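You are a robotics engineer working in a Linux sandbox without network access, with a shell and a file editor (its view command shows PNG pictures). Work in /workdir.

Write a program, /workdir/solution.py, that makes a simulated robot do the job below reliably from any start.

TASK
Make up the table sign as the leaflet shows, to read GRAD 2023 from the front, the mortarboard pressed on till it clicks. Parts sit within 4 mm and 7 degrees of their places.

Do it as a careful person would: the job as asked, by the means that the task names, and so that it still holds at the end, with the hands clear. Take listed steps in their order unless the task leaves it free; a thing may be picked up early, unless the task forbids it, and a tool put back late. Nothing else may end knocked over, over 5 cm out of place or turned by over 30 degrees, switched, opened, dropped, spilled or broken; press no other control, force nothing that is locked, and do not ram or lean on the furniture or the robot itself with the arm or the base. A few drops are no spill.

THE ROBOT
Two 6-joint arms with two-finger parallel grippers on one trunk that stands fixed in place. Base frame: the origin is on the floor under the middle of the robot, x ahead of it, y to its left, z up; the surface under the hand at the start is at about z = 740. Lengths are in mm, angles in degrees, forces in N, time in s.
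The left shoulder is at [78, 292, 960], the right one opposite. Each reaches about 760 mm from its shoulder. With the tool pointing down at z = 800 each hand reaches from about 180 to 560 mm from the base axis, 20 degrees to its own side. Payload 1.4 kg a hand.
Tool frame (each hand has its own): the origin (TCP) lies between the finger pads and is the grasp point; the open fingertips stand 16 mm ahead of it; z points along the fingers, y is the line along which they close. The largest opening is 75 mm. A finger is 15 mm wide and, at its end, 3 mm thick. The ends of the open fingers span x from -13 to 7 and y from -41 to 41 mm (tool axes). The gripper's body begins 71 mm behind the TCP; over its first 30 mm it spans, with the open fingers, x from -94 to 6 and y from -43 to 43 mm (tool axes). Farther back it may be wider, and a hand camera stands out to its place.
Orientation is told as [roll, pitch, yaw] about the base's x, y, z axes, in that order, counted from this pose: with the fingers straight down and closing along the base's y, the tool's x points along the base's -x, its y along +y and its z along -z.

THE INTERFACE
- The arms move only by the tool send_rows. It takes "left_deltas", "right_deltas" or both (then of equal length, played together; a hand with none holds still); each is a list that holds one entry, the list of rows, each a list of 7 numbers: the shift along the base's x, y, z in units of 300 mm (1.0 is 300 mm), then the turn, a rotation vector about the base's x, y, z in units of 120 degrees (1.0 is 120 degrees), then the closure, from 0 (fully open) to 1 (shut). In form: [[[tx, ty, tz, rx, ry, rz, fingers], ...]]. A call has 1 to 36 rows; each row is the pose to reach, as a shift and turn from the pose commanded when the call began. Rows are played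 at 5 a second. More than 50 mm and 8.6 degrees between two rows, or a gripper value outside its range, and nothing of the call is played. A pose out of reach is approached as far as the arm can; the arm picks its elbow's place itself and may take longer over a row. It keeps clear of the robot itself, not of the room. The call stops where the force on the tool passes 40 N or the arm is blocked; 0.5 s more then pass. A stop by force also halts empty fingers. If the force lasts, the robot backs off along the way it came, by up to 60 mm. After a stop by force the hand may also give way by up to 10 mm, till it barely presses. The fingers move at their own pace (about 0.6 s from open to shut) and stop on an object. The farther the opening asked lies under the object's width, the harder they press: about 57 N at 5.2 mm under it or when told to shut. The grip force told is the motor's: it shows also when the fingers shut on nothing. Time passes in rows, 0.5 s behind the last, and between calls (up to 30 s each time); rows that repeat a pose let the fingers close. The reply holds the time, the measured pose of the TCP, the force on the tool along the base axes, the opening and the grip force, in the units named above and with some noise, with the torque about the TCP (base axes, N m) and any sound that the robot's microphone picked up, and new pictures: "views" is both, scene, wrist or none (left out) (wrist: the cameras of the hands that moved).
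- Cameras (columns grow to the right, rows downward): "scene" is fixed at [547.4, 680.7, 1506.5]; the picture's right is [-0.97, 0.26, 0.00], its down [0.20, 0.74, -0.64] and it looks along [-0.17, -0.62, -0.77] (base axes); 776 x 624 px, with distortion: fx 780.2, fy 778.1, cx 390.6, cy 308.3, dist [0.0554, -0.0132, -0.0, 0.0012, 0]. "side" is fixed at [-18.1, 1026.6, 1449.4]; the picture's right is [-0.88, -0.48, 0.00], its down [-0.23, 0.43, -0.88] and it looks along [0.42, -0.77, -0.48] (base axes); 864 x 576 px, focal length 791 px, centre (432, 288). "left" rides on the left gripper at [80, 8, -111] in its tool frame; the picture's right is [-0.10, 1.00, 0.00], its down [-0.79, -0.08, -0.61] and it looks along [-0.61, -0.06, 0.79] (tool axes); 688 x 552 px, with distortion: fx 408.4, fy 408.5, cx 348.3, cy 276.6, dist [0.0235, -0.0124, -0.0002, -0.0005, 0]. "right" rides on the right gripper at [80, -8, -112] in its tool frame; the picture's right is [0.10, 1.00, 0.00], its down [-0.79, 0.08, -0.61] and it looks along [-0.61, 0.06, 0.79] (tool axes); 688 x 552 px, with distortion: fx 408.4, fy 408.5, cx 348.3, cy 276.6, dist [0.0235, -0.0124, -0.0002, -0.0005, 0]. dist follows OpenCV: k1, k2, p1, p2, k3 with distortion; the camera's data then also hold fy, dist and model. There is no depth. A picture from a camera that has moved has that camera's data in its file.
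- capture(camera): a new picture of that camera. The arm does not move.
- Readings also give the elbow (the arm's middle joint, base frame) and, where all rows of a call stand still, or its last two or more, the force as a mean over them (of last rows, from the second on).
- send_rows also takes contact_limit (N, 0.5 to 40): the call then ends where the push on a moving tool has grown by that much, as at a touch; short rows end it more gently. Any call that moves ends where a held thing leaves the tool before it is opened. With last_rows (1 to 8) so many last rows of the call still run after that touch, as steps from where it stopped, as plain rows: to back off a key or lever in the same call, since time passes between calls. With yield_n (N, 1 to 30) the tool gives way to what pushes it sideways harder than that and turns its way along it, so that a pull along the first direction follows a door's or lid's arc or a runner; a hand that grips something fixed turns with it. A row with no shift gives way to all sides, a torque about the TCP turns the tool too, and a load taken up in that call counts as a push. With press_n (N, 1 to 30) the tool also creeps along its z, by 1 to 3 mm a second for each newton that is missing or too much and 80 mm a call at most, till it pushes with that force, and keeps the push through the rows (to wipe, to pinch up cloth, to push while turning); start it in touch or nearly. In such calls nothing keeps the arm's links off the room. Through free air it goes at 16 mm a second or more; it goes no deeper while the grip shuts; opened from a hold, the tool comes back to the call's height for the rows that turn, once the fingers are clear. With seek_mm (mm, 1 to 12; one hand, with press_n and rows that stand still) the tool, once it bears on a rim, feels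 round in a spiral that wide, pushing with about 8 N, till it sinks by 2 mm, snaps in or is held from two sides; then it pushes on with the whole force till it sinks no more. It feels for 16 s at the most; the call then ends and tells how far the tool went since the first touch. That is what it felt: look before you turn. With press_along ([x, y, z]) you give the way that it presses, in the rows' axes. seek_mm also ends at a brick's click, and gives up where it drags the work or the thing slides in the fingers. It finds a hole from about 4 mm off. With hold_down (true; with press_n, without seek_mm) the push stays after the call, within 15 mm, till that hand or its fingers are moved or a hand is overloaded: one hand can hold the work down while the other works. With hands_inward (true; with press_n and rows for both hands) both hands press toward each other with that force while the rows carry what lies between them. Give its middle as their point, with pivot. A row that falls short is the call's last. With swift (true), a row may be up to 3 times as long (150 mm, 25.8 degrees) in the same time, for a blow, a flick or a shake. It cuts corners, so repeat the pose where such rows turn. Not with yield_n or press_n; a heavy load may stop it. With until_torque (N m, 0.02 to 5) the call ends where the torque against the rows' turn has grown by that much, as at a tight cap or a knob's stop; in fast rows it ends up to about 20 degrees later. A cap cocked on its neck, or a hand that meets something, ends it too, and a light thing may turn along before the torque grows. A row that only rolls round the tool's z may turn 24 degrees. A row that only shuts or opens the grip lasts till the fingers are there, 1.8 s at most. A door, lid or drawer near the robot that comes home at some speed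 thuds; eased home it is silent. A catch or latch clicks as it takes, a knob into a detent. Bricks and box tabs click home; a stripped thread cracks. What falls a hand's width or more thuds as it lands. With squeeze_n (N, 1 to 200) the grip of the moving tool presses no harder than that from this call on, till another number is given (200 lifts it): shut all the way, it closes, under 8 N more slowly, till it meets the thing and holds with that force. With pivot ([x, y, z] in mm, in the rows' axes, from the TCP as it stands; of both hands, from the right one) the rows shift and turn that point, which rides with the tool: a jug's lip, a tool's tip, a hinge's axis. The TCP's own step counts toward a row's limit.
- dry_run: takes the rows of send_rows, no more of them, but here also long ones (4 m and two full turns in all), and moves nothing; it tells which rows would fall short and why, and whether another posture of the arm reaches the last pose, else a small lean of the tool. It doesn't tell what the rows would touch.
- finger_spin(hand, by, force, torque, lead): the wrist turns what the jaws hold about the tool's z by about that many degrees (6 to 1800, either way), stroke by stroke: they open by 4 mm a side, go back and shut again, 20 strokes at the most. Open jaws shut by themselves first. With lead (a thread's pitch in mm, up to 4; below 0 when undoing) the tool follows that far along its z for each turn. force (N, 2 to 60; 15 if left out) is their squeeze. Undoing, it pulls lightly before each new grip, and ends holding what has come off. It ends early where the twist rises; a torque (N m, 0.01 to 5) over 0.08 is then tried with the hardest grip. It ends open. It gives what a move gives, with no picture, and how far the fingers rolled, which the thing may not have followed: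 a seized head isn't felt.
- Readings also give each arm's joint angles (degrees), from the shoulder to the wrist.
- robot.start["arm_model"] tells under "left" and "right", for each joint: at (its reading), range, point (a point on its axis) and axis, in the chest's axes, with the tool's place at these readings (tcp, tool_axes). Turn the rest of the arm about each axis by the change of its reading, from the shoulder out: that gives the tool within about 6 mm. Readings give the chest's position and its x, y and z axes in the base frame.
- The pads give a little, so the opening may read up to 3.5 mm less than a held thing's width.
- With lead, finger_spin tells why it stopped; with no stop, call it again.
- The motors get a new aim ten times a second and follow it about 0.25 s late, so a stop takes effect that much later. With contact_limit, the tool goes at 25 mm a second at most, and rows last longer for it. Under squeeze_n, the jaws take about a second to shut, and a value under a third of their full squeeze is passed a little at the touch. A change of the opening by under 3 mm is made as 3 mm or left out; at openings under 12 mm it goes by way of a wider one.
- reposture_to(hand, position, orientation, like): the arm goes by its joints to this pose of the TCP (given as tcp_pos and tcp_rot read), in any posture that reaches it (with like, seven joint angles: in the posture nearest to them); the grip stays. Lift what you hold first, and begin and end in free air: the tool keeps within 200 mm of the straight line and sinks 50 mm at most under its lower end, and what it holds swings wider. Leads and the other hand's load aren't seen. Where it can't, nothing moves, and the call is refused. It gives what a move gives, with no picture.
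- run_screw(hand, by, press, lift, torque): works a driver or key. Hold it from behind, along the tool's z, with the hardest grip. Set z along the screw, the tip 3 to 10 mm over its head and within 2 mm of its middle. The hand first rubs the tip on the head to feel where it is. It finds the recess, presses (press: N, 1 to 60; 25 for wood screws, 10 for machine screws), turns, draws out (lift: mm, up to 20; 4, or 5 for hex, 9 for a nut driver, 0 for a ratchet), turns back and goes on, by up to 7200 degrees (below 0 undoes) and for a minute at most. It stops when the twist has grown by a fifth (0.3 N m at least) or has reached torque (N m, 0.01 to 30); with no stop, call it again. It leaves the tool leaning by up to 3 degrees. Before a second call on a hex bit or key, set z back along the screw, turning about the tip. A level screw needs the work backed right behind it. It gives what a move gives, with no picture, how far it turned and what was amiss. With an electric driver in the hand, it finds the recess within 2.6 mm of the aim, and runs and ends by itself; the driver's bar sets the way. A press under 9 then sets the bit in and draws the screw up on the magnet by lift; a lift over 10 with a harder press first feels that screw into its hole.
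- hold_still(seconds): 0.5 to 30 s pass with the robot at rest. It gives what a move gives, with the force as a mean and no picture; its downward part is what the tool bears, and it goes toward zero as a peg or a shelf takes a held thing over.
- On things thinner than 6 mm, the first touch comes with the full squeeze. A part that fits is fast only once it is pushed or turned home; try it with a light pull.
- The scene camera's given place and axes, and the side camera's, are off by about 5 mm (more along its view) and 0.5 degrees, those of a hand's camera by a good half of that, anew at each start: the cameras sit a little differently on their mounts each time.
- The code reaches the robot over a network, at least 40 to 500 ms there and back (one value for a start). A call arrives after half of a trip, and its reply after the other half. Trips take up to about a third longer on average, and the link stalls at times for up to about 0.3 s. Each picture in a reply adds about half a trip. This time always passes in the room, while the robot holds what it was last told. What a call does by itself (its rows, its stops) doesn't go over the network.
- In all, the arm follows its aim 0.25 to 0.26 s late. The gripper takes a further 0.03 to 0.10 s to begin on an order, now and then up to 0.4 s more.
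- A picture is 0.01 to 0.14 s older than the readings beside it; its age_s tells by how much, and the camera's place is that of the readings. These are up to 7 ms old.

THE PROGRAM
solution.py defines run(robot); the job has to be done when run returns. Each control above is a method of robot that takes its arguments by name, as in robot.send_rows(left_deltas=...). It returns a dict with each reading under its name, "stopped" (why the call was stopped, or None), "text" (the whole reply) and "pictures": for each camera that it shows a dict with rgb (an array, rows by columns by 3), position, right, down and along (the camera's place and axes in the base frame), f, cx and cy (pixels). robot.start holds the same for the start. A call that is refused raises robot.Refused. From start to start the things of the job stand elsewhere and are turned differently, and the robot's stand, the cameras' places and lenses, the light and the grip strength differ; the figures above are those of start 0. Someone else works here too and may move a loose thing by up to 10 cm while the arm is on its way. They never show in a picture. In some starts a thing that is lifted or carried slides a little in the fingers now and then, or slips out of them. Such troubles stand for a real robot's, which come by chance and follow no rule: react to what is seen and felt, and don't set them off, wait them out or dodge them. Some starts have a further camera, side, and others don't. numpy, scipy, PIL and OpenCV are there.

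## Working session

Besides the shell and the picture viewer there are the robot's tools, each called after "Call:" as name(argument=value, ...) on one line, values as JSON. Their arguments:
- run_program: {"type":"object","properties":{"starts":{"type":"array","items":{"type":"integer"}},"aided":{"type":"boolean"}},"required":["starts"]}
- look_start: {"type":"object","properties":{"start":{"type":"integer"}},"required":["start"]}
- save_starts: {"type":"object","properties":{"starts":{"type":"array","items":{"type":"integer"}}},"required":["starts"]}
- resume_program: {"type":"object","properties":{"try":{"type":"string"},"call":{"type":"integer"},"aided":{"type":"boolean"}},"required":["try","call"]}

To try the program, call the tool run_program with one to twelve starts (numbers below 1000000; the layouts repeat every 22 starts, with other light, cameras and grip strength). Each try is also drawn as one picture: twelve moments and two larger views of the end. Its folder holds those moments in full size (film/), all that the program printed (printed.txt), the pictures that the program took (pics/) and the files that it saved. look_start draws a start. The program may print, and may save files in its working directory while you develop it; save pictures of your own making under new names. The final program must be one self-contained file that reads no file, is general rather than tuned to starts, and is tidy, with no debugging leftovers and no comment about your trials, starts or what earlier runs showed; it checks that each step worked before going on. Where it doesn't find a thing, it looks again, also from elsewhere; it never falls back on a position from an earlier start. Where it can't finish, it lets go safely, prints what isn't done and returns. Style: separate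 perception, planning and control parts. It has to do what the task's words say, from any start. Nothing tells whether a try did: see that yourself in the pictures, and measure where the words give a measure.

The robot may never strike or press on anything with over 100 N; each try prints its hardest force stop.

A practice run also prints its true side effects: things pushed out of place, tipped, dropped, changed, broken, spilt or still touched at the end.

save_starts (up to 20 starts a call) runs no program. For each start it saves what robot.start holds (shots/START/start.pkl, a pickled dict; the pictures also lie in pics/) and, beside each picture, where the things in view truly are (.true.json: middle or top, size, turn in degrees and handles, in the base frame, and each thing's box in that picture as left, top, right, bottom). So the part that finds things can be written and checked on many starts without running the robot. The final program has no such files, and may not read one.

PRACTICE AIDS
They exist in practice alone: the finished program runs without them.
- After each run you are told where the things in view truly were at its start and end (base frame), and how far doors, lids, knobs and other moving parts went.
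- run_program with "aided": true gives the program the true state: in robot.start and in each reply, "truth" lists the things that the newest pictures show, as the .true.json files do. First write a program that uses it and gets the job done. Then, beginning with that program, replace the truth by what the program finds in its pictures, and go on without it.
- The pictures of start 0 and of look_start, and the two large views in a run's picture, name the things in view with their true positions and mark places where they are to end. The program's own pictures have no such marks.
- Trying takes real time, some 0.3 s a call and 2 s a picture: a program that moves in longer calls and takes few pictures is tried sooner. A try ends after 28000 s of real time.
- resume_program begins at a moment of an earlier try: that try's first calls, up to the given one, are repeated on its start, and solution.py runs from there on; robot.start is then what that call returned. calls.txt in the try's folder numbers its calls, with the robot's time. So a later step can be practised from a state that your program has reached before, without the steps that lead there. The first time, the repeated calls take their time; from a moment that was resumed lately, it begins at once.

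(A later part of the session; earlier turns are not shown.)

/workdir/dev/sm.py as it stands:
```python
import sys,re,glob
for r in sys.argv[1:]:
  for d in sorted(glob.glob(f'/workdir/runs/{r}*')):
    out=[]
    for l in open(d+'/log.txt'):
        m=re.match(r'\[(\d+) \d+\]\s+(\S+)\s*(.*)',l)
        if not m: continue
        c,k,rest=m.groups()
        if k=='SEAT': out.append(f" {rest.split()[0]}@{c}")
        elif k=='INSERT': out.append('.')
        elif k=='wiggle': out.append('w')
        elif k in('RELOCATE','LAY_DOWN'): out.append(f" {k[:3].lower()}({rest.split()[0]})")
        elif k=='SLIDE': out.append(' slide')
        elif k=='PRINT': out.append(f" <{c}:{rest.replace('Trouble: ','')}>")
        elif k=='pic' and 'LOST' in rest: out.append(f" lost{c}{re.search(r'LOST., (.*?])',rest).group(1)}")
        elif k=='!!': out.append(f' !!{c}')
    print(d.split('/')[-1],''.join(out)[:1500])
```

Call:
run_program(starts=[47,49,50,51])

```text
start 47: the program ran to its end; ended at 801 s after 473 calls; force stops 0; side effects: none; picture: runs/016_start47/film.png
truly, at the start (base frame, mm): sign plinth middle [525.0, -116.0, 779.0], turned -172.0 degrees; g-shaped letter middle [551.0, -508.0, 748.0], turned -66.0 degrees; r-shaped letter middle [659.0, 42.0, 748.0], turned -65.0 degrees; a-shaped letter middle [487.0, -261.0, 748.0], turned -109.0 degrees; d-shaped letter middle [628.0, 180.0, 748.0], turned -76.0 degrees; two-shaped numeral middle [405.0, -352.0, 748.0], turned -134.0 degrees; zero-shaped numeral middle [555.0, 93.0, 748.0], turned -82.0 degrees; two-shaped numeral middle [406.0, 70.0, 748.0], turned -70.0 degrees; three-shaped numeral middle [546.0, -409.0, 748.0], turned -87.0 degrees; mortarboard middle [289.0,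 -209.0, 751.0], turned -69.0 degrees
truly, at the end (base frame, mm): sign plinth middle [371.0, -30.0, 779.0], turned 127.0 degrees; g-shaped letter middle [406.0, -127.0, 846.0], turned 127.0 degrees; r-shaped letter middle [367.0, -75.0, 846.0], turned 127.0 degrees; a-shaped letter middle [327.0, -22.0, 846.0], turned 127.0 degrees; d-shaped letter middle [287.0, 30.0, 846.0], turned 127.0 degrees; two-shaped numeral middle [400.0, -20.0, 781.0], turned 127.0 degrees; zero-shaped numeral middle [430.0, -60.0, 781.0], turned 127.0 degrees; two-shaped numeral middle [460.0, -99.0, 781.0], turned 127.0 degrees; three-shaped numeral middle [568.0, 227.0, 748.0], turned 176.0 degrees; mortarboard middle [289.0, -209.0, 751.0], turned -69.0 degrees
Trouble: the 0 isn't where it was
Trouble: the 3 slipped from the right hand
Trouble: found no way to move the 3
Trouble: found no way to move the 3
Trouble: found no way to move the 3
Trouble: found no way to move the 3
Trouble: found no way to move the 3
Trouble: found no way to move the 3
Trouble: found no way to move the 3
Trouble: found no way to move the 3
Trouble: the 3 isn't where it was
Trouble: the 3 isn't where it was
Trouble: found no way to move the 3
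Trouble: found no way to move the 3
Trouble: found no way to move the 3
Not in place: 3, cap
calls 473 pics 234 clock 796 cpu 89

start 49: the program ran to its end; ended at 1012 s after 478 calls; force stops 0; side effects: none; picture: runs/016_start49/film.png
truly, at the start (base frame, mm): sign plinth middle [474.0, 8.0, 779.0], turned 170.0 degrees; g-shaped letter middle [711.0, -365.0, 748.0], turned -97.0 degrees; r-shaped letter middle [548.0, 169.0, 748.0], turned -98.0 degrees; a-shaped letter middle [558.0, -301.0, 748.0], turned -73.0 degrees; d-shaped letter middle [627.0, 288.0, 748.0], turned -116.0 degrees; two-shaped numeral middle [389.0, -209.0, 748.0], turned -91.0 degrees; zero-shaped numeral middle [330.0, 215.0, 748.0], turned -97.0 degrees; two-shaped numeral middle [409.0, 155.0, 748.0], turned -82.0 degrees; three-shaped numeral middle [513.0, -404.0, 748.0], turned -45.0 degrees; mortarboard middle [337.0, -140.0, 751.0], turned -95.0 degrees
truly, at the end (base frame, mm): sign plinth middle [345.0, 3.0, 779.0], turned 130.0 degrees; g-shaped letter middle [386.0, -93.0, 846.0], turned 130.0 degrees; r-shaped letter middle [343.0, -42.0, 846.0], turned 130.0 degrees; a-shaped letter middle [301.0, 8.0, 846.0], turned 130.0 degrees; d-shaped letter middle [258.0, 59.0, 846.0], turned 130.0 degrees; two-shaped numeral middle [374.0, 15.0, 781.0], turned 130.0 degrees; zero-shaped numeral middle [406.0, -23.0, 781.0], turned 131.0 degrees; two-shaped numeral middle [438.0, -61.0, 781.0], turned 131.0 degrees; mortarboard middle [307.0, 107.0, 791.0], turned 130.0 degrees
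Trouble: the A isn't where it was
The sign is made up.
calls 478 pics 206 clock 1009 cpu 90

start 50: the program ran to its end; ended at 851 s after 473 calls; force stops 0; side effects: none; picture: runs/016_start50/film.png
truly, at the start (base frame, mm): sign plinth middle [400.0, -64.0, 779.0], turned 9.0 degrees; g-shaped letter middle [615.0, -472.0, 748.0], turned -126.0 degrees; r-shaped letter middle [619.0, 21.0, 748.0], turned -110.0 degrees; a-shaped letter middle [521.0, -270.0, 748.0], turned -102.0 degrees; d-shaped letter middle [553.0, 190.0, 748.0], turned -63.0 degrees; two-shaped numeral middle [354.0, -309.0, 748.0], turned -70.0 degrees; zero-shaped numeral middle [336.0, 90.0, 748.0], turned -86.0 degrees; two-shaped numeral middle [507.0, 100.0, 748.0], turned -74.0 degrees; three-shaped numeral middle [428.0, -440.0, 748.0], turned -60.0 degrees; mortarboard middle [419.0, -206.0, 751.0], turned -25.0 degrees
truly, at the end (base frame, mm): sign plinth middle [400.0, -64.0, 779.0], turned 9.0 degrees; g-shaped letter middle [298.0, -49.0, 846.0], turned 8.0 degrees; r-shaped letter middle [363.0, -39.0, 846.0], turned 9.0 degrees; a-shaped letter middle [429.0, -29.0, 846.0], turned 8.0 degrees; d-shaped letter middle [494.0, -19.0, 846.0], turned 9.0 degrees; two-shaped numeral middle [396.0, -94.0, 781.0], turned 9.0 degrees; zero-shaped numeral middle [347.0, -102.0, 781.0], turned 9.0 degrees; two-shaped numeral middle [297.0, -110.0, 781.0], turned 8.0 degrees; three-shaped numeral middle [445.0, -87.0, 781.0], turned 8.0 degrees; mortarboard middle [509.0, -86.0, 791.0], turned 9.0 degrees
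Trouble: the R isn't where it was
The sign is made up.
calls 473 pics 219 clock 849 cpu 90

start 51: the program ran to its end; ended at 944 s after 507 calls; force stops 0; side effects: none; picture: runs/016_start51/film.png
truly, at the start (base frame, mm): sign plinth middle [440.0, -111.0, 779.0], turned 171.0 degrees; g-shaped letter middle [590.0, -515.0, 748.0], turned -119.0 degrees; r-shaped letter middle [567.0, 63.0, 748.0], turned -62.0 degrees; a-shaped letter middle [570.0, -263.0, 748.0], turned -100.0 degrees; d-shaped letter middle [611.0, 168.0, 748.0], turned -68.0 degrees; two-shaped numeral middle [563.0, -434.0, 748.0], turned -86.0 degrees; zero-shaped numeral middle [482.0, 153.0, 748.0], turned -79.0 degrees; two-shaped numeral middle [405.0, 66.0, 748.0], turned -123.0 degrees; three-shaped numeral middle [478.0, -475.0, 748.0], turned -85.0 degrees; mortarboard middle [356.0, -292.0, 751.0], turned -114.0 degrees
truly, at the end (base frame, mm): sign plinth middle [440.0, -111.0, 779.0], turned 171.0 degrees; g-shaped letter middle [532.0, -157.0, 846.0], turned 170.0 degrees; r-shaped letter middle [467.0, -146.0, 846.0], turned 171.0 degrees; a-shaped letter middle [402.0, -136.0, 846.0], turned 171.0 degrees; d-shaped letter middle [337.0, -125.0, 846.0], turned 171.0 degrees; two-shaped numeral middle [453.0, -83.0, 781.0], turned 171.0 degrees; zero-shaped numeral middle [503.0, -91.0, 781.0], turned 171.0 degrees; two-shaped numeral middle [552.0, -99.0, 781.0], turned 171.0 degrees; three-shaped numeral middle [404.0, -75.0, 781.0], turned 171.0 degrees; mortarboard middle [343.0, -57.0, 791.0], turned 171.0 degrees
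The sign is made up.
calls 507 pics 210 clock 942 cpu 72
```

```bash
cd /workdir; python3 dev/sm.py 016
```

```text
016_start47  slide rel(2) lay(2) G@68. R@118.w A@169.w. D@227. 2@271.w. <309:the 0 isn't where it was> 0@337. 2@380. !!411 <411:the 3 slipped from the right hand> rel(3) <417:found no way to move the 3> rel(3) <421:found no way to move the 3> rel(3) <425:found no way to move the 3> rel(3) <429:found no way to move the 3> rel(3) <433:found no way to move the 3> rel(3) <437:found no way to move the 3> rel(3) <441:found no way to move the 3> rel(3) <445:found no way to move the 3> lost452['3'] <452:the 3 isn't where it was> <460:the 3 isn't where it was> rel(3) <465:found no way to move the 3> rel(3) <469:found no way to move the 3> rel(3) <473:found no way to move the 3> <473:Not in place: 3, cap>
016_start49  slide rel(cap) lay(cap) G@66. R@113. <139:the A isn't where it was> A@170. D@222. 2@273. 0@317. 2@360. 3@408.w cap@440.w. <478:The sign is made up.>
016_start50  G@30. rel(R) <54:the R isn't where it was> rel(R) lay(R) R@101. A@147. lay(D) lay(D) D@230. 2@278.w 0@326. 2@369. 3@412. cap@445. <473:The sign is made up.>
016_start51  rel(G) lay(G) G@60. R@110. A@161. D@207.w 2@254. 0@301.w.w 2@361. 3@414.w rel(cap) lay(cap) cap@472.w. <507:The sign is made up.>
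```

```bash
cd /workdir && ls && wc -l src/*.py && ls runs | tail -30 && cat dev/build.py && cat dev/hooks.py
```

```text
dev
pics
runs
shots
solution.py
src
start0
   178 src/a_geometry.py
   214 src/b_shapes.py
   195 src/c_robot.py
   293 src/d_vision.py
   522 src/e_world.py
   198 src/f_space.py
   381 src/g_plans.py
   208 src/h_control.py
   326 src/i_job.py
  2515 total
002_start1
004_start0
005_start0
006_start1
007_start1
008_start0
008_start2
008_start4
009_start4
010_start1
010_start2
010_start4
010_start9
011_start0
012_start1
012_start4
012_start9
013_start4
014_start4
015_start0
015_start1
015_start2
015_start9
016_start47
016_start49
016_start50
016_start51
"""build.py [d|x] [snap=RUN:CALL] [exp=FILE] [code lines...]"""
import glob,sys,base64,zlib
s=''.join(open(f).read() for f in sorted(glob.glob('/workdir/src/*.py')))
if len(sys.argv)>1:
    s+=f"\nDRAW={'d' in sys.argv[1]}\nJOBSTEPS='survey close_on move_plinth relocate lay_down hand_over seat insert inspect give_up'.split()\n"
    for a in sys.argv[2:]:
        if a.startswith('snap='):
            r,c=a[5:].split(':');s+=f"SNAP={base64.b64encode(zlib.compress(open(f'/workdir/runs/{r}/s{int(c):04d}.pkl','rb').read()))!r}\nSNAP_CALL={c}\n"
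        elif a.startswith('exp='): s+=f"EXPERIMENT={open(a[4:]).read()!r}\n"
        else: s+=a+'\n'
    s+=open('/workdir/dev/hooks.py').read()
open('/workdir/solution.py','w').write(s);compile(s,'s','exec')


# ---- DEV HOOKS
import time as _time, pickle as _pickle, traceback as _tb
np.set_printoptions(precision=1,suppress=True,linewidth=250)
_KIND={'sign plinth':'plinth','mortarboard':'cap','g-shaped letter':'G','r-shaped letter':'R','a-shaped letter':'A','d-shaped letter':'D','two-shaped numeral':'2','zero-shaped numeral':'0','three-shaped numeral':'3'}
_S={'n':0,'pic':0,'clock':0,'moves':[],'calls':0}
_log=open('log.txt','w')
def _p(*a): print(f"[{_S['calls']} {_S['clock']:.0f}]",*a,file=_log,flush=True)
def _draw(world,pic,scale=1.25,gamma=0.7):
    im=(255*(pic.rgb[...,::-1]/255.)**gamma).astype(np.uint8)
    im=cv2.resize(im,None,fx=scale,fy=scale,interpolation=cv2.INTER_CUBIC)
    back=inverse(world.cameras[pic.camera].pose)
    for t in world.things:
        if not t.known: continue
        T=back@t.pose;o=visible_outline(pic,t.shape,T,world._screens(pic,[t]))
        if len(o.points)==0: continue
        px,n,_=project_outline(pic,o,T);off,w=nearest_edges(pic,px,n,1.5)
        for p,ok in zip(px[::2],((w>0)&(abs(off)<0.8))[::2]): cv2.circle(im,tuple(np.round(((p+0.5)*scale-0.5)*16).astype(int)),10,(0,255,0) if ok else (0,0,255),-1,cv2.LINE_AA,4)
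    return im[::-1,::-1] if pic.camera in HANDS else im
def _wrap(cls,name,post=None,pre=None):
    f=getattr(cls,name)
    def g(self,*a,**k):
        c=pre(self,*a,**k) if pre else None
        r=f(self,*a,**k)
        if post: post(self,r,c,*a,**k)
        return r
    setattr(cls,name,g)
def _rel(w,t):
    if not t.known: return '?'
    if t is w.plinth or t.parent is None: return f"{t.middle}@{heading(t.pose[:,0]):.0f}"
    T=inverse(w.plinth.pose)@t.pose if w.plinth.known else t.pose
    s=min((s for k,s in SEATS if k==t.kind),key=lambda s:apart(s,T)[0]);d=difference(T,s)
    return f"seat{d}" if np.linalg.norm(d[:3])<70 else f"held{difference(t.local,_S.get('l0',t.local))}"
def _obs(w,r,c,pic,first=()):
    _S['pic']+=1
    lost=[t.kind for t in w.things if c[0][t] and not t.known];new=[t.kind for t in w.things if not c[0][t] and t.known]
    _p('   pic',_S['pic'],pic.camera,' '.join(f"{t.kind[:2]}{'*' if t in first else ''}:{s:.2f}" for t,s in r.items()),'| MISS' if any(t not in r for t in first) else '',('LOST',lost) if lost else '',('NEW',new) if new else '',' '.join(t.kind+_rel(w,t) for t in first if t is not w.plinth or len(first)==1),f"{_time.process_time()-c[1]:.1f}s")
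    if DRAW: cv2.imwrite(f"o{_S['pic']:03d}_{pic.camera}.jpg",_draw(w,pic),[1,80])
_wrap(World,'observe',_obs,lambda w,*a,**k:({t:t.known for t in w.things},_time.process_time()))
_wrap(World,'attach',lambda w,r,c,part,*a:_S.update(l0=part.local))
_wrap(World,'confirm',lambda w,r,c,pic,t:_p('   confirm',t.kind,r))
def _gl(rig,r,c,hand,T,*a,**k):
    arm=rig.arms[hand];_p('   glide',hand[0],f"{apart(c,T)[0]:.1f} err",difference(arm.pose,T),'F',arm.force,'w',arm.opening)
_wrap(Rig,'glide',_gl,lambda rig,hand,*a,**k:rig.arms[hand].pose)
_wrap(Rig,'travel',lambda rig,r,c,hand,q,*a:_p('   travel',hand[0],q.round(),'err',(rig.arms[hand].q-q).round(2).tolist(),rig.arms[hand].pose[:3,3]))
_wrap(Rig,'grip',lambda rig,r,c,hand,w:_p('   grip',hand[0],w,rig.arms[hand].opening,r,'moved',difference(rig.arms[hand].pose,c)),lambda rig,hand,w:rig.arms[hand].pose)
_wrap(Rig,'press',lambda rig,r,c,hand,*a,**k:_p('   press',hand[0],a,k,'moved',difference(rig.arms[hand].pose,c),'F',rig.arms[hand].force),lambda rig,hand,*a,**k:rig.arms[hand].pose)
_wrap(Rig,'wiggle',lambda rig,r,c,hand,*a,**k:_p('   wiggle',hand[0],'moved',difference(rig.arms[hand].pose,c),'F',rig.arms[hand].force),lambda rig,hand,*a,**k:rig.arms[hand].pose)
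def _gname(g):
    L=g.local;p=apply(L,9*Z)
    return f"{'xyz'[np.argmax(abs(L[:3,1]))]}{p.round().astype(int).tolist()}z{L[:3,2].round(2).tolist()}c{np.sign(L[2,0]):+.0f}o{g.opening:.0f}"
def _nm(x):
    if isinstance(x,Thing): return x.kind
    if isinstance(x,Reach): return f"{x.hand} {_gname(x.grasp)} m{x.merit:.0f}"
    if isinstance(x,Handover): return f"{_gname(x.grasp)} m{x.merit:.0f}"
    if isinstance(x,Slide): return f"goal {x.goal[:2,3]}@{heading(x.goal[:,0]):.0f} clear {x.in_the_way} {x.reach and _nm(x.reach)}"
    return str(x) if isinstance(x,(int,str)) else ''
for _n in JOBSTEPS:
    if hasattr(Job,_n): _wrap(Job,_n,None,lambda job,*a,_n=_n,**k:_p(_n.upper(),*map(_nm,a)))
_wrap(Planner,'slide',lambda pl,r,c,*a,**k:_p('SLIDE',r and _nm(r)))
class _Robot:
    def __init__(s,robot): s.r=robot;s.start=robot.start;s.Refused=robot.Refused
    def __getattr__(s,name):
        def f(**k):
            if _S['calls']>globals().get('CALL_CAP',1000) or _time.process_time()>globals().get('CPU_CAP',420): raise RuntimeError('dev cap')
            r=getattr(s.r,name)(**k);_S['calls']+=1;_S['clock']=r.get('clock',_S['clock'])
            extra=[l for l in r.get('text','').split('\n') if l.split(':')[0] not in r or 'sound' in l]
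            if name!='capture' and (r.get('stopped') or any(w in r['text'].lower() for w in ('sound','click','thud','short','felt','sank'))): _p('   !!',name,r.get('stopped'),[l for l in r['text'].split('\n') if not l.startswith(('left','right','chest','clock'))][:6])
            if name!='capture': _S['moves'].append((name,k,{a:b for a,b in r.items() if a not in('pictures','text')},dict(_S['job'].rig.aims) if 'job' in _S else None))
            return r
        return f
_print=print
def print(*a,**k):
    _print(*a,**k)
    if 'file' not in k: _p('PRINT',*a)
def _begin(job):
    _S.update(job=job)
_wrap(Job,'run',None,_begin)
_run=run
def run(robot):
    t0=_time.process_time()
    try: _run(_Robot(robot))
    except Exception: _print(_tb.format_exc()[-600:]);_p(_tb.format_exc())
    _print(f"calls {_S['calls']} pics {_S['pic']} clock {_S['clock']:.0f} cpu {_time.process_time()-t0:.0f}")
    _pickle.dump(_S['moves'],open('moves.pkl','wb'))
def _owners(job):
    w=job.world;return list(w.arms.values())+w.things+[w.leaflet]+list(w.cameras.values())
def _snap(job,name):
    o=_owners(job);r=job.rig
    st=[{k:(o.index(v) if k=='parent' and v is not None else v) for k,v in x.__dict__.items() if k!='shape'} for x in o]
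    _pickle.dump((st,job.world.filter.covariance,{k:getattr(r,k) for k in('aims','aim_is_exact','openings','widths','clicked')},job.grasp and tuple(job.grasp),list(job.world.cameras),_S['pic']),open(f"s{_S['calls']:04d}.pkl",'wb'))
for _n in ('advance','hand_over','seat','insert','pick','lay_down'): _wrap(Job,_n,None,lambda job,*a,_n=_n,**k:_snap(job,_n))
if globals().get('SNAP'):
    import base64 as _b64,zlib as _z
    _init=Job.__init__
    def _restore(job,robot):
        st,cov,rig,grasp,cams,npic=_pickle.loads(_z.decompress(_b64.b64decode(SNAP)))
        robot.start=dict(robot.start,pictures={c:robot.r.capture(camera=c)['pictures'][c] for c in cams})
        _init(job,robot);o=_owners(job)
        for x,d in zip(o,st): x.__dict__.update({k:(o[v] if k=='parent' and v is not None else v) for k,v in d.items()})
        job.world.filter.covariance=cov;job.rig.__dict__.update(rig);job.grasp=grasp and Grasp(*grasp);_S.update(pic=npic,calls=SNAP_CALL+len(cams),job=job)
        job.start=dict(robot.start);job.world.find_leaflet=lambda *a:None
    Job.__init__=_restore
if globals().get('EXPERIMENT'): exec(EXPERIMENT)
```

```bash
cd /workdir && cat src/i_job.py
```

```text
# ======================================================================================
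# The job
# ======================================================================================

MOST_SETBACKS = 14
SURVEY_SPOTS = ((520, 0), (500, 280), (330, 0), (650, 120), (330, 300), (640, 400))
# Where, beside its seat, a part is tried in turn till it goes in.
PROBES = ((0, 0), (0, 0), (0, 1.3), (0, -1.3), (1.5, 0), (-1.5, 0))
PRESS_FORCES = (10, 15, 20, 25, 30, 35)


class Job:
    def __init__(self, robot):
        self.start, self.failures = robot.start, (Trouble, robot.Refused)
        self.world = World(robot.start)
        self.planner = Planner(self.world)
        self.rig = Rig(robot, self.world, self.planner)
        self.plinth, self.arms = self.world.plinth, self.world.arms
        self.fixed_cameras = [name for name in ("scene", "side") if name in self.world.cameras]
        self.grasp = None
        self.setbacks = 0
        self.finished = False

    def run(self):
        pictures = [self.world.develop(name, self.start["pictures"][name])
                    for name in self.fixed_cameras + list(HANDS)]
        self.world.find_leaflet(pictures)
        for picture in pictures:
            self.world.observe(picture)
        fewest = len(SEATS)
        while not self.finished and self.setbacks < MOST_SETBACKS:
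            self.attempt(self.advance)
            left = len(self.steps_left())
            fewest, self.setbacks = min(fewest, left), 0 if left < fewest else self.setbacks + 1
        if self.finished:
            print("The sign is made up.")
        else:
            self.give_up()

    def attempt(self, action, *arguments):
        try:
            action(*arguments)
        except self.failures as trouble:
            print(f"Trouble: {trouble}")

    def give_up(self):
        for hand in HANDS:
            self.attempt(self.let_go, hand)
            self.attempt(self.rig.park, hand)
        print("Not in place:", ", ".join(SEATS[step][0] for step in self.steps_left()) or "unchecked")

    def steps_left(self):
        return [step for step, (kind, _) in enumerate(SEATS)
                if self.world.occupant(step) is None or (kind == "cap" and not self.rig.clicked)]

    def parts_left(self):
        """The parts that aren't seated yet, by step. Of two alike, each goes to the far seat."""
        steps = self.steps_left()
        seated = [self.world.occupant(step) for step in range(len(SEATS)) if step not in steps]
        loose = [part for part in self.world.parts if part not in seated]
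        loose.sort(key=lambda part: -part.middle[1] if part.known else 0)
        parts = {}
        for step in sorted(steps, key=lambda step: (self.plinth.pose @ SEATS[step][1])[1, 3]):
            parts[step] = next(part for part in loose
                               if part.kind == SEATS[step][0] and part not in parts.values())
        return dict(sorted(parts.items()))

    def advance(self):
        """Does the next thing that is needed."""
        held = self.world.held("left") or self.world.held("right")
        if held is None or not self.plinth.known:
            self.survey()
        parts = self.parts_left()
        if held is not None:
            steps = [step for step in parts if SEATS[step][0] == held.kind]
            if steps[0] == min(parts) and self.setbacks % 4 != 3:
                self.deliver(held, steps[0])
            else:
                self.lay_down(held, steps[0])
        elif not parts:
            self.finished = True
        elif not self.planner.seats_in_reach(parts, self.plinth.pose):
            self.move_plinth(parts)
        else:
            self.fetch(parts[min(parts)], min(parts))

    def fetch(self, part, step):
        if not part.known:
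            raise Trouble(f"can't find the {part.kind}")
        pick = self.planner.delivery(part, step)
        if pick is None:
            self.relocate(part, step)
        else:
            self.pick(part, pick)
            self.deliver(part, step)

    # ----- Looking

    def survey(self):
        """Looks over the table from the parked hands, and from elsewhere for what is missing."""
        for hand in HANDS:
            self.rig.park(hand)
        self.rig.look(self.fixed_cameras + list(HANDS))
        for (x, y), hand in itertools.product(SURVEY_SPOTS, HANDS):
            if all(thing.known for thing in self.world.things):
                return
            if not self.world.held(hand) and self.watch(hand, (x, y * side_of(hand), TABLE_Z), 330):
                self.rig.look([hand] + self.fixed_cameras)
                self.rig.park(hand)
        if not self.plinth.known:
            raise Trouble("can't find the plinth")

    def watch(self, hand, target, distance, facing=None, thing=None):
        """Brings a free hand's camera to bear on a point; gives the cameras that do."""
        viewpoints = self.planner.viewpoints(hand, np.array(target), distance, facing, thing)
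        for q in itertools.islice(viewpoints, 3):
            if self.planner.route(hand, q, FULL_OPENING) is not None:
                self.rig.travel(hand, q, FULL_OPENING)
                return [hand]
        return []

    def check(self, cameras, *things):
        """Looks at things that have to be in view for the work to go on."""
        seen = self.rig.look(cameras, things)
        for thing in things:
            if thing not in seen or not thing.known:
                raise Trouble(f"the {thing.kind} isn't where it should be")
            self.check_hold(thing)

    def check_hold(self, thing):
        if isinstance(thing.parent, Arm) and not is_near(inverse(thing.local), self.grasp.local, 7, 8):
            raise Trouble(f"the {thing.kind} has slid in the fingers")

    # ----- Taking hold and letting go

    def close_on(self, thing, reach):
        """Brings a hand down on a thing, looking on the way, and shuts it."""
        rig, hand, grasp = self.rig, reach.hand, reach.grasp
        planned = thing.pose
        rig.travel(hand, self.arms[hand].angles(shift(z=HOVER) @ planned @ grasp.local),
                   grasp.opening)
        rig.look(self.fixed_cameras[:1])
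        picture = rig.picture(hand)
        score = self.world.observe(picture, [thing]).get(thing, 0)
        if thing.known and score < SURE_FIT and thing.parent is None and thing is not self.plinth:
            score = self.world.confirm(picture, thing)
        if not score or not self.planner.still_free(thing, planned, reach):
            raise Trouble(f"the {thing.kind} isn't where it was")
        rig.glide(hand, shift(z=20) @ thing.pose @ grasp.local)
        if thing not in rig.look([hand], [thing]) or not self.planner.still_free(thing, planned, reach):
            self.lift(hand)
            raise Trouble(f"the {thing.kind} isn't where it was")
        rig.settle(hand, shift(z=20) @ thing.pose @ grasp.local, 2.5)
        rig.settle(hand, thing.pose @ grasp.local, 1.5)
        self.grasp = grasp
        if not rig.grip(hand, grasp.width):
            self.release(hand)
            raise Trouble(f"the {hand} hand missed the {thing.kind}")

    def lift(self, hand):
        self.rig.glide(hand, shift(z=HOVER) @ self.arms[hand].pose)

    def release(self, hand):
        self.rig.set_opening(hand, self.grasp.opening)
        self.lift(hand)

    def pick(self, part, reach):
        self.close_on(part, reach)
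        self.world.attach(part, reach.hand, reach.grasp.local)
        self.lift(reach.hand)
        self.rig.look([reach.hand], [part])

    def held_grasp(self, part):
        return self.grasp._replace(local=inverse(part.local))

    def lay_down(self, part, step, slide=None):
        rig, hand = self.rig, part.parent.hand
        rig.park(other(hand))
        place = self.planner.resting_place(part, step, hand, self.held_grasp(part), slide)
        if place is None:
            raise Trouble(f"found no place for the {part.kind}")
        rig.travel(hand, self.arms[hand].angles(shift(z=HOVER) @ place.tool))
        rig.settle(hand, place.tool, 2.0)
        self.world.put(part, None, place.pose, (4, 4, 0.15, 0.1, 0.1, 4))
        self.release(hand)
        if part not in rig.look([hand], [part]):
            self.world.lose(part)

    def let_go(self, hand):
        part = self.world.held(hand)
        if part is not None and self.plinth.known:
            self.lay_down(part, [kind for kind, _ in SEATS].index(part.kind))

    # ----- Making room

    def move_plinth(self, parts):
        slide = self.planner.slide(parts)
        if slide is None:
            raise Trouble("found no way to bring the plinth within reach")
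        for step in slide.in_the_way:
            self.relocate(parts[step], step, slide)
        for hand in HANDS:
            self.rig.park(hand)
        rig, plinth, hand = self.rig, self.plinth, slide.reach.hand
        self.close_on(plinth, slide.reach)
        hold = inverse(plinth.pose) @ self.arms[hand].pose
        rig.drag(hand, slide.goal @ hold)
        self.world.put(plinth, None, laid_flat(plinth.shape, self.arms[hand].pose @ inverse(hold)),
                       (6, 6, 0.15, 0.1, 0.1, 4))
        rig.glide(hand, plinth.pose @ hold)
        self.release(hand)
        rig.look([hand], [plinth])

    def relocate(self, part, step, slide=None):
        for hand in HANDS:
            self.rig.park(hand)
        pick = part.known and self.planner.relocation(part, step, slide)
        if not pick:
            raise Trouble(f"found no way to move the {part.kind}")
        self.pick(part, pick)
        self.lay_down(part, step, slide)

    # ----- From the hand to the seat

    def deliver(self, part, step):
        hand = part.parent.hand
        grasp = self.grasp = self.held_grasp(part)
        if not self.planner.can_seat(step, hand, grasp):
            handover = self.planner.handover(part, hand, grasp,
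                                             self.planner.seatings(step, self.plinth.pose))
            if handover is None:
                return self.lay_down(part, step)
            self.hand_over(part, handover)
        self.seat(part, step)

    def hand_over(self, part, handover):
        rig, giver = self.rig, part.parent.hand
        taker, grasp = other(giver), handover.grasp
        rig.park(taker)
        rig.travel(giver, handover.q)
        rig.look([giver], [part])
        self.check_hold(part)
        rig.travel(taker, self.arms[taker].angles(part.pose @ grasp.local @ shift(z=-STAND_OFF)),
                   grasp.opening)
        self.check([taker, giver], part)
        rig.settle(taker, part.pose @ grasp.local @ shift(z=-28), 2.5)
        rig.look([taker], [part])
        self.check_hold(part)
        rig.settle(taker, part.pose @ grasp.local, 1.5)
        if not rig.grip(taker, grasp.width):
            self.draw_back(taker, grasp.opening)
            raise Trouble(f"the {taker} hand missed the {part.kind}")
        self.world.attach(part, taker, grasp.local)
        opening, self.grasp = self.grasp.opening, grasp
        self.draw_back(giver, opening)
        rig.look([giver, taker], [part])

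    def draw_back(self, hand, opening):
        self.rig.set_opening(hand, opening)
        self.rig.glide(hand, self.arms[hand].pose @ shift(z=-STAND_OFF))

    def over_seat(self, part, step, *offset):
        """The pose of the tool that holds a part so far from its seat."""
        return self.plinth.pose @ shift(*offset) @ SEATS[step][1] @ inverse(part.local)

    def height_over_seat(self, part, step):
        return (inverse(self.plinth.pose @ SEATS[step][1]) @ part.pose)[2, 3]

    def seat(self, part, step):
        """Sets a part in its seat, while the other hand's camera watches."""
        rig, hand, plinth = self.rig, part.parent.hand, self.plinth
        rig.park(other(hand))
        rig.travel(hand, self.arms[hand].angles(self.over_seat(part, step, 0, 0, HOVER - 10)))
        rig.look([hand], [plinth, part])
        if not plinth.known:
            raise Trouble("the plinth isn't where it was")
        cameras = self.watch(other(hand), part.middle, 190, plinth.pose[:3, 1], part)
        cameras = (cameras or self.fixed_cameras) + [hand]
        if not any(self.insert(part, step, probe, cameras) for probe in PROBES):
            self.lift(hand)
            raise Trouble(f"the {part.kind} didn't go into its seat")
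        if part.kind == "cap":
            rig.clicked = False
            rig.glide(hand, self.over_seat(part, step, 0, 0, 0), GENTLE)
            rig.press(hand, part.local[:3, 3], PRESS_FORCES)
        else:
            rig.glide(hand, self.over_seat(part, step, 0, 0, -1), GENTLE)
        self.world.put(part, plinth, SEATS[step][1], IN_SEAT)
        self.release(hand)
        if part not in rig.look(cameras, [plinth, part]):
            self.inspect(part)

    def inspect(self, part):
        """Looks at a seated part from elsewhere, and gives it up for lost if it isn't seen."""
        for hand in HANDS:
            self.rig.park(other(hand))
            if not part.known or part in self.rig.look(
                    self.watch(hand, part.middle, 190, part.pose[:3, 1], part), [self.plinth, part]):
                return
        self.world.lose(part)

    def insert(self, part, step, probe, cameras):
        """Lowers a part a little way into its seat, and tells whether it went in."""
        rig, hand, foot = self.rig, part.parent.hand, part.local[:3, 3]
        mouth = PIN_TOP - POST_TOP if part.kind == "cap" else FOOT
        self.check(cameras, self.plinth, part)
        if not is_near(self.over_seat(part, step, 0, 0, mouth), self.arms[hand].pose, 60, 25):
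            raise Trouble("the plinth isn't where it was")
        rig.settle(hand, self.over_seat(part, step, 0, 0, mouth + 6), 2.0, foot, slack=1.5)
        rig.look([hand], [self.plinth, part])
        if not self.plinth.known:
            raise Trouble("the plinth isn't where it was")
        rig.settle(hand, self.over_seat(part, step, *probe, mouth + 3.5), 0.9, foot, slack=3)
        rig.glide(hand, self.over_seat(part, step, *probe, mouth - 9), GENTLE)
        if self.height_over_seat(part, step) > mouth - 5:
            rig.wiggle(hand, foot)
        if self.height_over_seat(part, step) < mouth - 5:
            return True
        rig.glide(hand, self.over_seat(part, step, 0, 0, mouth + 8))
        return False


def run(robot):
    Job(robot).run()
```

```bash
cd /workdir && cat src/a_geometry.py src/b_shapes.py
```

```text
"""Make up the GRAD 2023 table sign.

The plinth is slid round to face the robot. Each character is picked up by its foot, passed
to the other hand, which takes it by its faces, and stood in its slot. The mortarboard is set
on its peg and pressed home. Every reach is guided by the hand cameras.

Lengths are in mm, angles in degrees, and a pose is a 4 x 4 matrix in the base frame.
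"""
import collections
import functools
import itertools

import cv2
import numpy as np
from scipy import ndimage
from scipy.sparse import csgraph
from scipy.spatial.transform import Rotation

# ======================================================================================
# Geometry
# ======================================================================================

HANDS = ("left", "right")
TABLE_Z = 740.0
RAD = np.pi / 180
X, Y, Z = np.eye(3)


def other(hand):
    return "right" if hand == "left" else "left"


def side_of(hand):
    return 1.0 if hand == "left" else -1.0


def wrap(angle):
    return (angle + 180.0) % 360.0 - 180.0


def unit(v):
    return v / np.maximum(np.linalg.norm(v, axis=-1, keepdims=True), 1e-9)


def pose(rotation=None, position=(0.0, 0.0, 0.0)):
    T = np.eye(4)
    if rotation is not None:
        T[:3, :3] = rotation
    T[:3, 3] = position
    return T


def shift(x=0.0, y=0.0, z=0.0):
    return pose(None, (x, y, z))


def turn(vector):
    """The pose that turns by a rotation vector."""
    return pose(cv2.Rodrigues(np.asarray(vector, float) * RAD)[0])


def axis_turn(axis, angle):
    """The pose that turns about a base axis; an array of angles gives a stack of poses."""
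    angle = np.asarray(angle, float) * RAD
    T = np.tile(np.eye(4), angle.shape + (1, 1))
    i, j = (axis + 1) % 3, (axis + 2) % 3
    T[..., i, i] = T[..., j, j] = np.cos(angle)
    T[..., j, i] = np.sin(angle)
    T[..., i, j] = -T[..., j, i]
    return T


def rot_x(angle):
    return axis_turn(0, angle)


def rot_y(angle):
    return axis_turn(1, angle)


def rot_z(angle):
    return axis_turn(2, angle)


def inverse(T):
    return np.linalg.inv(T)


def apply(T, points):
    """Points moved by a pose, or by each of a stack of poses."""
    offset = T[:3, 3] if T.ndim == 2 else T[:, None, :3, 3]
    return points @ np.swapaxes(T[..., :3, :3], -1, -2) + offset


def rotation_vector(R):
    return Rotation.from_matrix(R[:3, :3]).as_rotvec() / RAD


def nudged(T, step):
    """T shifted by step[:3] and turned about its own origin by step[3:], in the outer axes."""
    return pose(turn(step[3:])[:3, :3] @ T[:3, :3], T[:3, 3] + step[:3])


def difference(T, start):
    """The step for which nudged(start, step) is T."""
    return np.r_[T[:3, 3] - start[:3, 3], rotation_vector(T[:3, :3] @ start[:3, :3].T)]


def apart(T, start):
    """The distance and the angle between two poses."""
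    step = difference(T, start)
    return np.linalg.norm(step[:3]), np.linalg.norm(step[3:])


def is_near(T, start, distance, angle):
    return bool(np.all(np.less(apart(T, start), (distance, angle))))


def between(start, end, share):
    return nudged(start, share * difference(end, start))


def heading(v):
    return np.arctan2(v[1], v[0]) / RAD


def cross_matrix(v):
    return np.array([[0, -v[2], v[1]], [v[2], 0, -v[0]], [-v[1], v[0], 0.0]])


def lever(offset):
    """Maps a step about one point to the same step about a point that lies offset from it."""
    A = np.eye(6)
    A[:3, 3:] = -cross_matrix(offset) * RAD
    return A


def in_axes(T):
    """Maps a step given in the axes of T to the outer axes."""
    return np.kron(np.eye(2), T[:3, :3])


def box_distance(points, low, high):
    gap = np.maximum(np.asarray(low) - points, points - np.asarray(high))
    return np.linalg.norm(np.maximum(gap, 0), axis=-1) + np.minimum(gap.max(axis=-1), 0)


def cylinder_distance(points, centre, radius, low, high):
    """Distance to a cylinder that stands along z."""
    radial = np.hypot(points[..., 0] - centre[0], points[..., 1] - centre[1])
    return box_distance(np.stack([radial, points[..., 2]], -1), (-radius, low), (radius, high))


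def rod_distance(points, start, end, radius):
    axis = np.subtract(end, start)
    share = np.clip((points - start) @ axis / max(axis @ axis, 1e-9), 0, 1)
    return np.linalg.norm(points - start - share[..., None] * axis, axis=-1) - radius


def lattice(low, high, step):
    """Points that fill a box from corner to corner, at most a step apart."""
    axes = [np.linspace(a, b, int(np.ceil((b - a) / step)) + 1) for a, b in zip(low, high)]
    return np.stack(np.meshgrid(*axes, indexing="ij"), -1).reshape(-1, len(axes))


def shell(low, high, step):
    """The points of a lattice that lie on the faces of its box."""
    points = lattice(low, high, step)
    return points[box_distance(points, low, high) > -1e-6]


def circle(centre, radius, corners=20):
    angles = np.arange(corners) * 2 * np.pi / corners
    return np.c_[np.cos(angles), np.sin(angles)] * radius + centre


def rectangle(x0, y0, x1, y1):
    return np.array([(x0, y0), (x1, y0), (x1, y1), (x0, y1)], float)


# ======================================================================================
# Models: the parts of the kit
# ======================================================================================

GOLD, WHITE, NAVY, BLACK = range(4)
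CREASE, FOLD, SMOOTH = range(3)

FOOT = 15.0
HALF_THICKNESS = 8.0
LOWER_TIER, UPPER_TIER = 24.0, 78.0
PEG = (104.0, -36.0)
POST_TOP, PIN_TOP = 40.0, 53.5
BOARD, BOARD_LOW, BOARD_TOP, BUTTON_TOP, CROWN = 27.0, 18.0, 22.0, 23.5, 18.0

# Outlines over the foot, seen from the front, with the matter on their left.
OUTLINES = {
    "G": [[(-14.5, 15), (14.5, 15), (26, 26.8), (26, 53.4), (-2.8, 53.4), (-2.8, 41.3),
           (14, 41.3), (14, 31.6), (9.5, 27), (-9.5, 27), (-14, 31.6), (-14, 70.4), (-9.3, 75),
           (9.3, 75), (14, 70.4), (14, 60.5), (26, 60.5), (26, 75.1), (14.5, 87), (-14.5, 87),
           (-26, 75.1), (-26, 26.8)]],
    "R": [[(-26, 15), (-14, 15), (-14, 43.8), (5.7, 43.8), (14, 36.2), (14, 15), (26, 15),
           (26, 41.6), (18.9, 48.1), (26, 54.6), (26, 75.2), (14.6, 87), (-26, 87)],
          [(-14, 55.8), (-14, 75), (9.5, 75), (14, 70.1), (14, 59.6), (9.9, 55.8)]],
    "A": [[(-26, 15), (-14, 15), (-14, 40.2), (14, 40.2), (14, 15), (26, 15), (26, 70.1),
           (10.7, 87), (-10.7, 87), (-26, 70.1)],
          [(-14, 52.2), (-14, 65.6), (-5.4, 75), (5.4, 75), (14, 65.6), (14, 52.2)]],
    "D": [[(-26, 15), (10.5, 15), (26, 30.5), (26, 71.5), (10.5, 87), (-26, 87)],
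          [(-14, 27), (-14, 75), (5.6, 75), (14, 66.6), (14, 35.4), (5.6, 27)]],
    "2": [[(-18, 15), (18, 15), (18, 24), (-9, 24), (-9, 27.6), (18, 43.2), (18, 56.6), (10, 65),
           (-10, 65), (-18, 56.6), (-18, 47.8), (-9, 47.8), (-9, 53.1), (-6.1, 56), (6.1, 56),
           (9, 53.1), (9, 48.4), (-18, 32.8)]],
    "0": [[(-10, 15), (10, 15), (18, 23.5), (18, 56.5), (10, 65), (-10, 65), (-18, 56.5),
           (-18, 23.5)],
          [(-9, 27), (-9, 53), (-6.1, 56), (6.1, 56), (9, 53), (9, 27), (6.1, 24), (-6.1, 24)]],
    "3": [[(-10, 15), (10, 15), (18, 23.5), (18, 37), (15, 40), (18, 43), (18, 56.5), (10, 65),
           (-10, 65), (-18, 56.5), (-18, 49.5), (-9, 49.5), (-9, 53.1), (-6.1, 56), (6.1, 56),
           (9, 53.1), (9, 47.1), (6, 44.5), (-6, 44.5), (-6, 35.5), (6, 35.5), (9, 33), (9, 27),
           (6.1, 24), (-6.1, 24), (-9, 27), (-9, 30.5), (-18, 30.5), (-18, 23.5)]],
}

# The leaflet's steps in their order: the kind of part, and its seat in the plinth's frame.
# That frame lies under the plinth's middle; x runs along the rows and y to the back.
SEATS = ([(kind, shift(-99 + 66 * i, 30, UPPER_TIER - FOOT)) for i, kind in enumerate("GRAD")]
         + [(kind, shift(-109 + 50 * i, -30, LOWER_TIER - FOOT)) for i, kind in enumerate("2023")]
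         + [("cap", shift(*PEG, POST_TOP))])


class Shape:
    """A rigid body: its edges, its distance function, its paint and the ways it can rest.

    An edge is a row of two ends, the normals of its two faces, its kind and its rounding.
    In a full turn about its z, its edges look alike so many times.
    """

    def __init__(self, low, high, distance, edges=(), paint=None, rests=(np.eye(4),), likes=1):
        self.low, self.high = np.array(low, float), np.array(high, float)
        self.centre = (self.low + self.high) / 2
        self.radius = np.linalg.norm(self.high - self.centre)
        self.distance, self.edges, self.paint, self.rests = distance, np.array(edges), paint, rests
        self.symmetries = rot_z(np.arange(likes) * 360 / likes)

    def grain(self):
        return max(2.0, self.radius / 35)

    def surface(self):
        """Points all over the body, with their normals."""
        points = lattice(self.low - 0.3, self.high + 0.3, 0.7 * self.grain)
        gap = self.distance(points)
        near = abs(gap) < 0.4 * self.grain
        points, gap = points[near], gap[near]
        normals = unit(np.stack([self.distance(points + 0.3 * axis)
                                 - self.distance(points - 0.3 * axis) for axis in (X, Y, Z)], 1))
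        return points - gap[:, None] * normals, normals

    def paints(self):
        return self.paint(self.surface[0])

    def hull(self):
        return shell(self.low, self.high, self.radius / 4)

    def resting(self, turned, x=0.0, y=0.0):
        """The pose, turned as given, in which the body lies on the table with its middle at x, y."""
        T = pose(turned[:3, :3])
        middle = apply(T, self.centre)
        return shift(x - middle[0], y - middle[1], TABLE_Z - apply(T, self.hull)[:, 2].min()) @ T


def prism_edges(outline, low, high, rounding=0.0, smooth=False, ends=(-1, 1)):
    """The edges of an outline that is drawn out along z."""
    edges = []
    sides = np.roll(outline, -1, 0) - outline
    normals = np.c_[unit(sides[:, ::-1] * (1, -1)), np.zeros(len(sides))]
    for i, (corner, side) in enumerate(zip(outline, sides)):
        for end in ends:
            z = low if end < 0 else high
            edges.append(np.r_[corner, z, corner + side, z, end * Z, normals[i], CREASE, rounding])
        convex = np.cross(normals[i - 1], normals[i])[2] > 0
        kind = SMOOTH if smooth else CREASE if convex else FOLD
        edges.append(np.r_[corner, low, corner, high, normals[i - 1], normals[i], kind,
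                           rounding * (kind == CREASE)])
    return edges


def turned_edges(T, edges):
    edges = np.array(edges)
    vectors = edges[:, :12].reshape(-1, 3) @ T[:3, :3].T
    return list(np.c_[vectors.reshape(-1, 12), edges[:, 12:]])


def character_shape(kind, rounding=0.3):
    """A letter or numeral that stands on its foot at the origin and faces -y."""
    outlines = [np.array(outline, float) for outline in OUTLINES[kind]]
    half, height = outlines[0].max(0)
    foot = np.array([(1.5 - half, 0), (half - 1.5, 0), (half, 1.5), (half, FOOT), (-half, FOOT),
                     (-half, 1.5)])
    edges = [edge for outline in outlines + [foot]
             for edge in prism_edges(outline, -HALF_THICKNESS, HALF_THICKNESS, rounding)]

    margin, scale = np.array([60.0, 40.0]), 4
    face = np.zeros((170 * scale, 120 * scale), np.uint8)
    for polygons in (outlines, [foot]):
        cv2.fillPoly(face, [np.round((p + margin) * scale).astype(np.int32) for p in polygons], 1)
    field = (ndimage.distance_transform_edt(1 - face) - ndimage.distance_transform_edt(face)
             + face) / scale

    def distance(points):
        cells = (points[..., [2, 0]] + margin[::-1]) * scale
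        across = ndimage.map_coordinates(field, np.moveaxis(cells, -1, 0), order=1, mode="nearest")
        through = abs(points[..., 1]) - HALF_THICKNESS
        return (np.hypot(np.maximum(across, 0), np.maximum(through, 0))
                + np.minimum(np.maximum(across, through), 0))

    colour = GOLD if kind.isalpha() else WHITE
    rests = (rot_x(-90), rot_x(90), np.eye(4), rot_y(90), rot_y(-90), rot_y(180))
    return Shape((-half, -HALF_THICKNESS, 0), (half, HALF_THICKNESS, height), distance,
                 turned_edges(rot_x(90), edges),
                 lambda points: np.where(points[:, 2] < FOOT + 0.1, NAVY, colour), rests,
                 2 if kind in "A0" else 1)


def cap_shape():
    """The mortarboard, standing on its crown with the tassel toward -y."""
    edges = (prism_edges(rectangle(-BOARD, -BOARD, BOARD, BOARD), BOARD_LOW, BOARD_TOP, 0.9)
             + prism_edges(circle((0, 0), CROWN), 0, BOARD_LOW, smooth=True, ends=(-1,))
             + prism_edges(circle((0, 0), 4.0, 10), BOARD_TOP, BUTTON_TOP, smooth=True, ends=(1,)))
    cord = [((0, -4, 22.5), (0, -28, 22.5), 0.9), ((0, -28.5, 14), (0, -28.5, 6), 2.5)]

    def trim(points):
        return np.minimum.reduce([cylinder_distance(points, (0, 0), 4.0, BOARD_TOP, BUTTON_TOP)]
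                                 + [rod_distance(points, *rod) for rod in cord])

    def distance(points):
        board = box_distance(points, (-BOARD, -BOARD, BOARD_LOW), (BOARD, BOARD, BOARD_TOP))
        return np.minimum.reduce([board, cylinder_distance(points, (0, 0), CROWN, 0, BOARD_TOP),
                                  trim(points)])

    return Shape((-BOARD, -BOARD - 4, 0), (BOARD, BOARD + 4, BUTTON_TOP), distance, edges,
                 lambda points: np.where(trim(points) < 0.3, GOLD, BLACK), (np.eye(4), rot_x(180)), 4)


def plinth_shape(rounding=0.6):
    """The stepped plinth with its eight slots and its peg."""
    profile = np.array([(-60, 2), (60, 2), (60, UPPER_TIER), (0, UPPER_TIER), (0, LOWER_TIER),
                        (-60, LOWER_TIER)], float)
    edges = turned_edges(pose(np.c_[Y, Z, X]), prism_edges(profile, -145, 145, rounding))
    edges += prism_edges(circle(PEG, 9), LOWER_TIER, POST_TOP, smooth=True)
    edges += prism_edges(circle(PEG, 5, 12), POST_TOP, PIN_TOP - 2, smooth=True, ends=())
    slots = []
    for kind, seat in SEATS[:8]:
        size = np.array([max(OUTLINES[kind][0])[0] + 0.3, HALF_THICKNESS + 0.3])
        middle, floor = seat[:2, 3], seat[2, 3]
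        slots.append((np.r_[middle - size, floor], np.r_[middle + size, floor + FOOT + 5]))
        for inward, a, b in zip((Y, -X, -Y, X), range(4), (1, 2, 3, 0)):
            slope = unit(inward + Z)
            for grow, z, faces, kind in ((1, FOOT, (Z, slope), CREASE), (0, 0, (Z, inward), FOLD),
                                         (0, FOOT - 1, (slope, inward), CREASE)):
                corners = rectangle(*(middle - size - grow), *(middle + size + grow))
                edges.append(np.r_[corners[a], floor + z, corners[b], floor + z, *faces, kind, 0])
    lows, highs = np.array(slots).transpose(1, 0, 2)

    def peg(points):
        return np.minimum(cylinder_distance(points, PEG, 9, LOWER_TIER, POST_TOP),
                          cylinder_distance(points, PEG, 4.8, LOWER_TIER, PIN_TOP))

    def distance(points):
        gap = np.minimum(box_distance(points, (-145, -60, 2), (145, 60, LOWER_TIER)),
                         box_distance(points, (-145, 0, 2), (145, 60, UPPER_TIER)))
        near = gap < 9
        gap[near] = np.maximum(gap[near], -box_distance(points[near, None], lows, highs).min(-1))
        return np.minimum(gap, peg(points))

    return Shape((-145, -60, 0), (145, 60, UPPER_TIER), distance, edges,
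                 lambda points: np.where(peg(points) < 0.5, GOLD, NAVY))


def leaflet_shape():
    """The leaflet's stand: its lower edge lies along y, and it leans back toward +x."""
    def distance(points):
        board = box_distance(apply(rot_y(-30), points), (0, -210, 0), (2, 210, 297))
        return np.minimum(board, box_distance(points, (0, -210, 0), (190, 210, 2)))

    return Shape((0, -210, 0), (190, 210, 260), distance)


@functools.lru_cache(None)
def shape_of(kind):
    makers = {"plinth": plinth_shape, "cap": cap_shape, "leaflet": leaflet_shape}
    return makers[kind]() if kind in makers else character_shape(kind)
```

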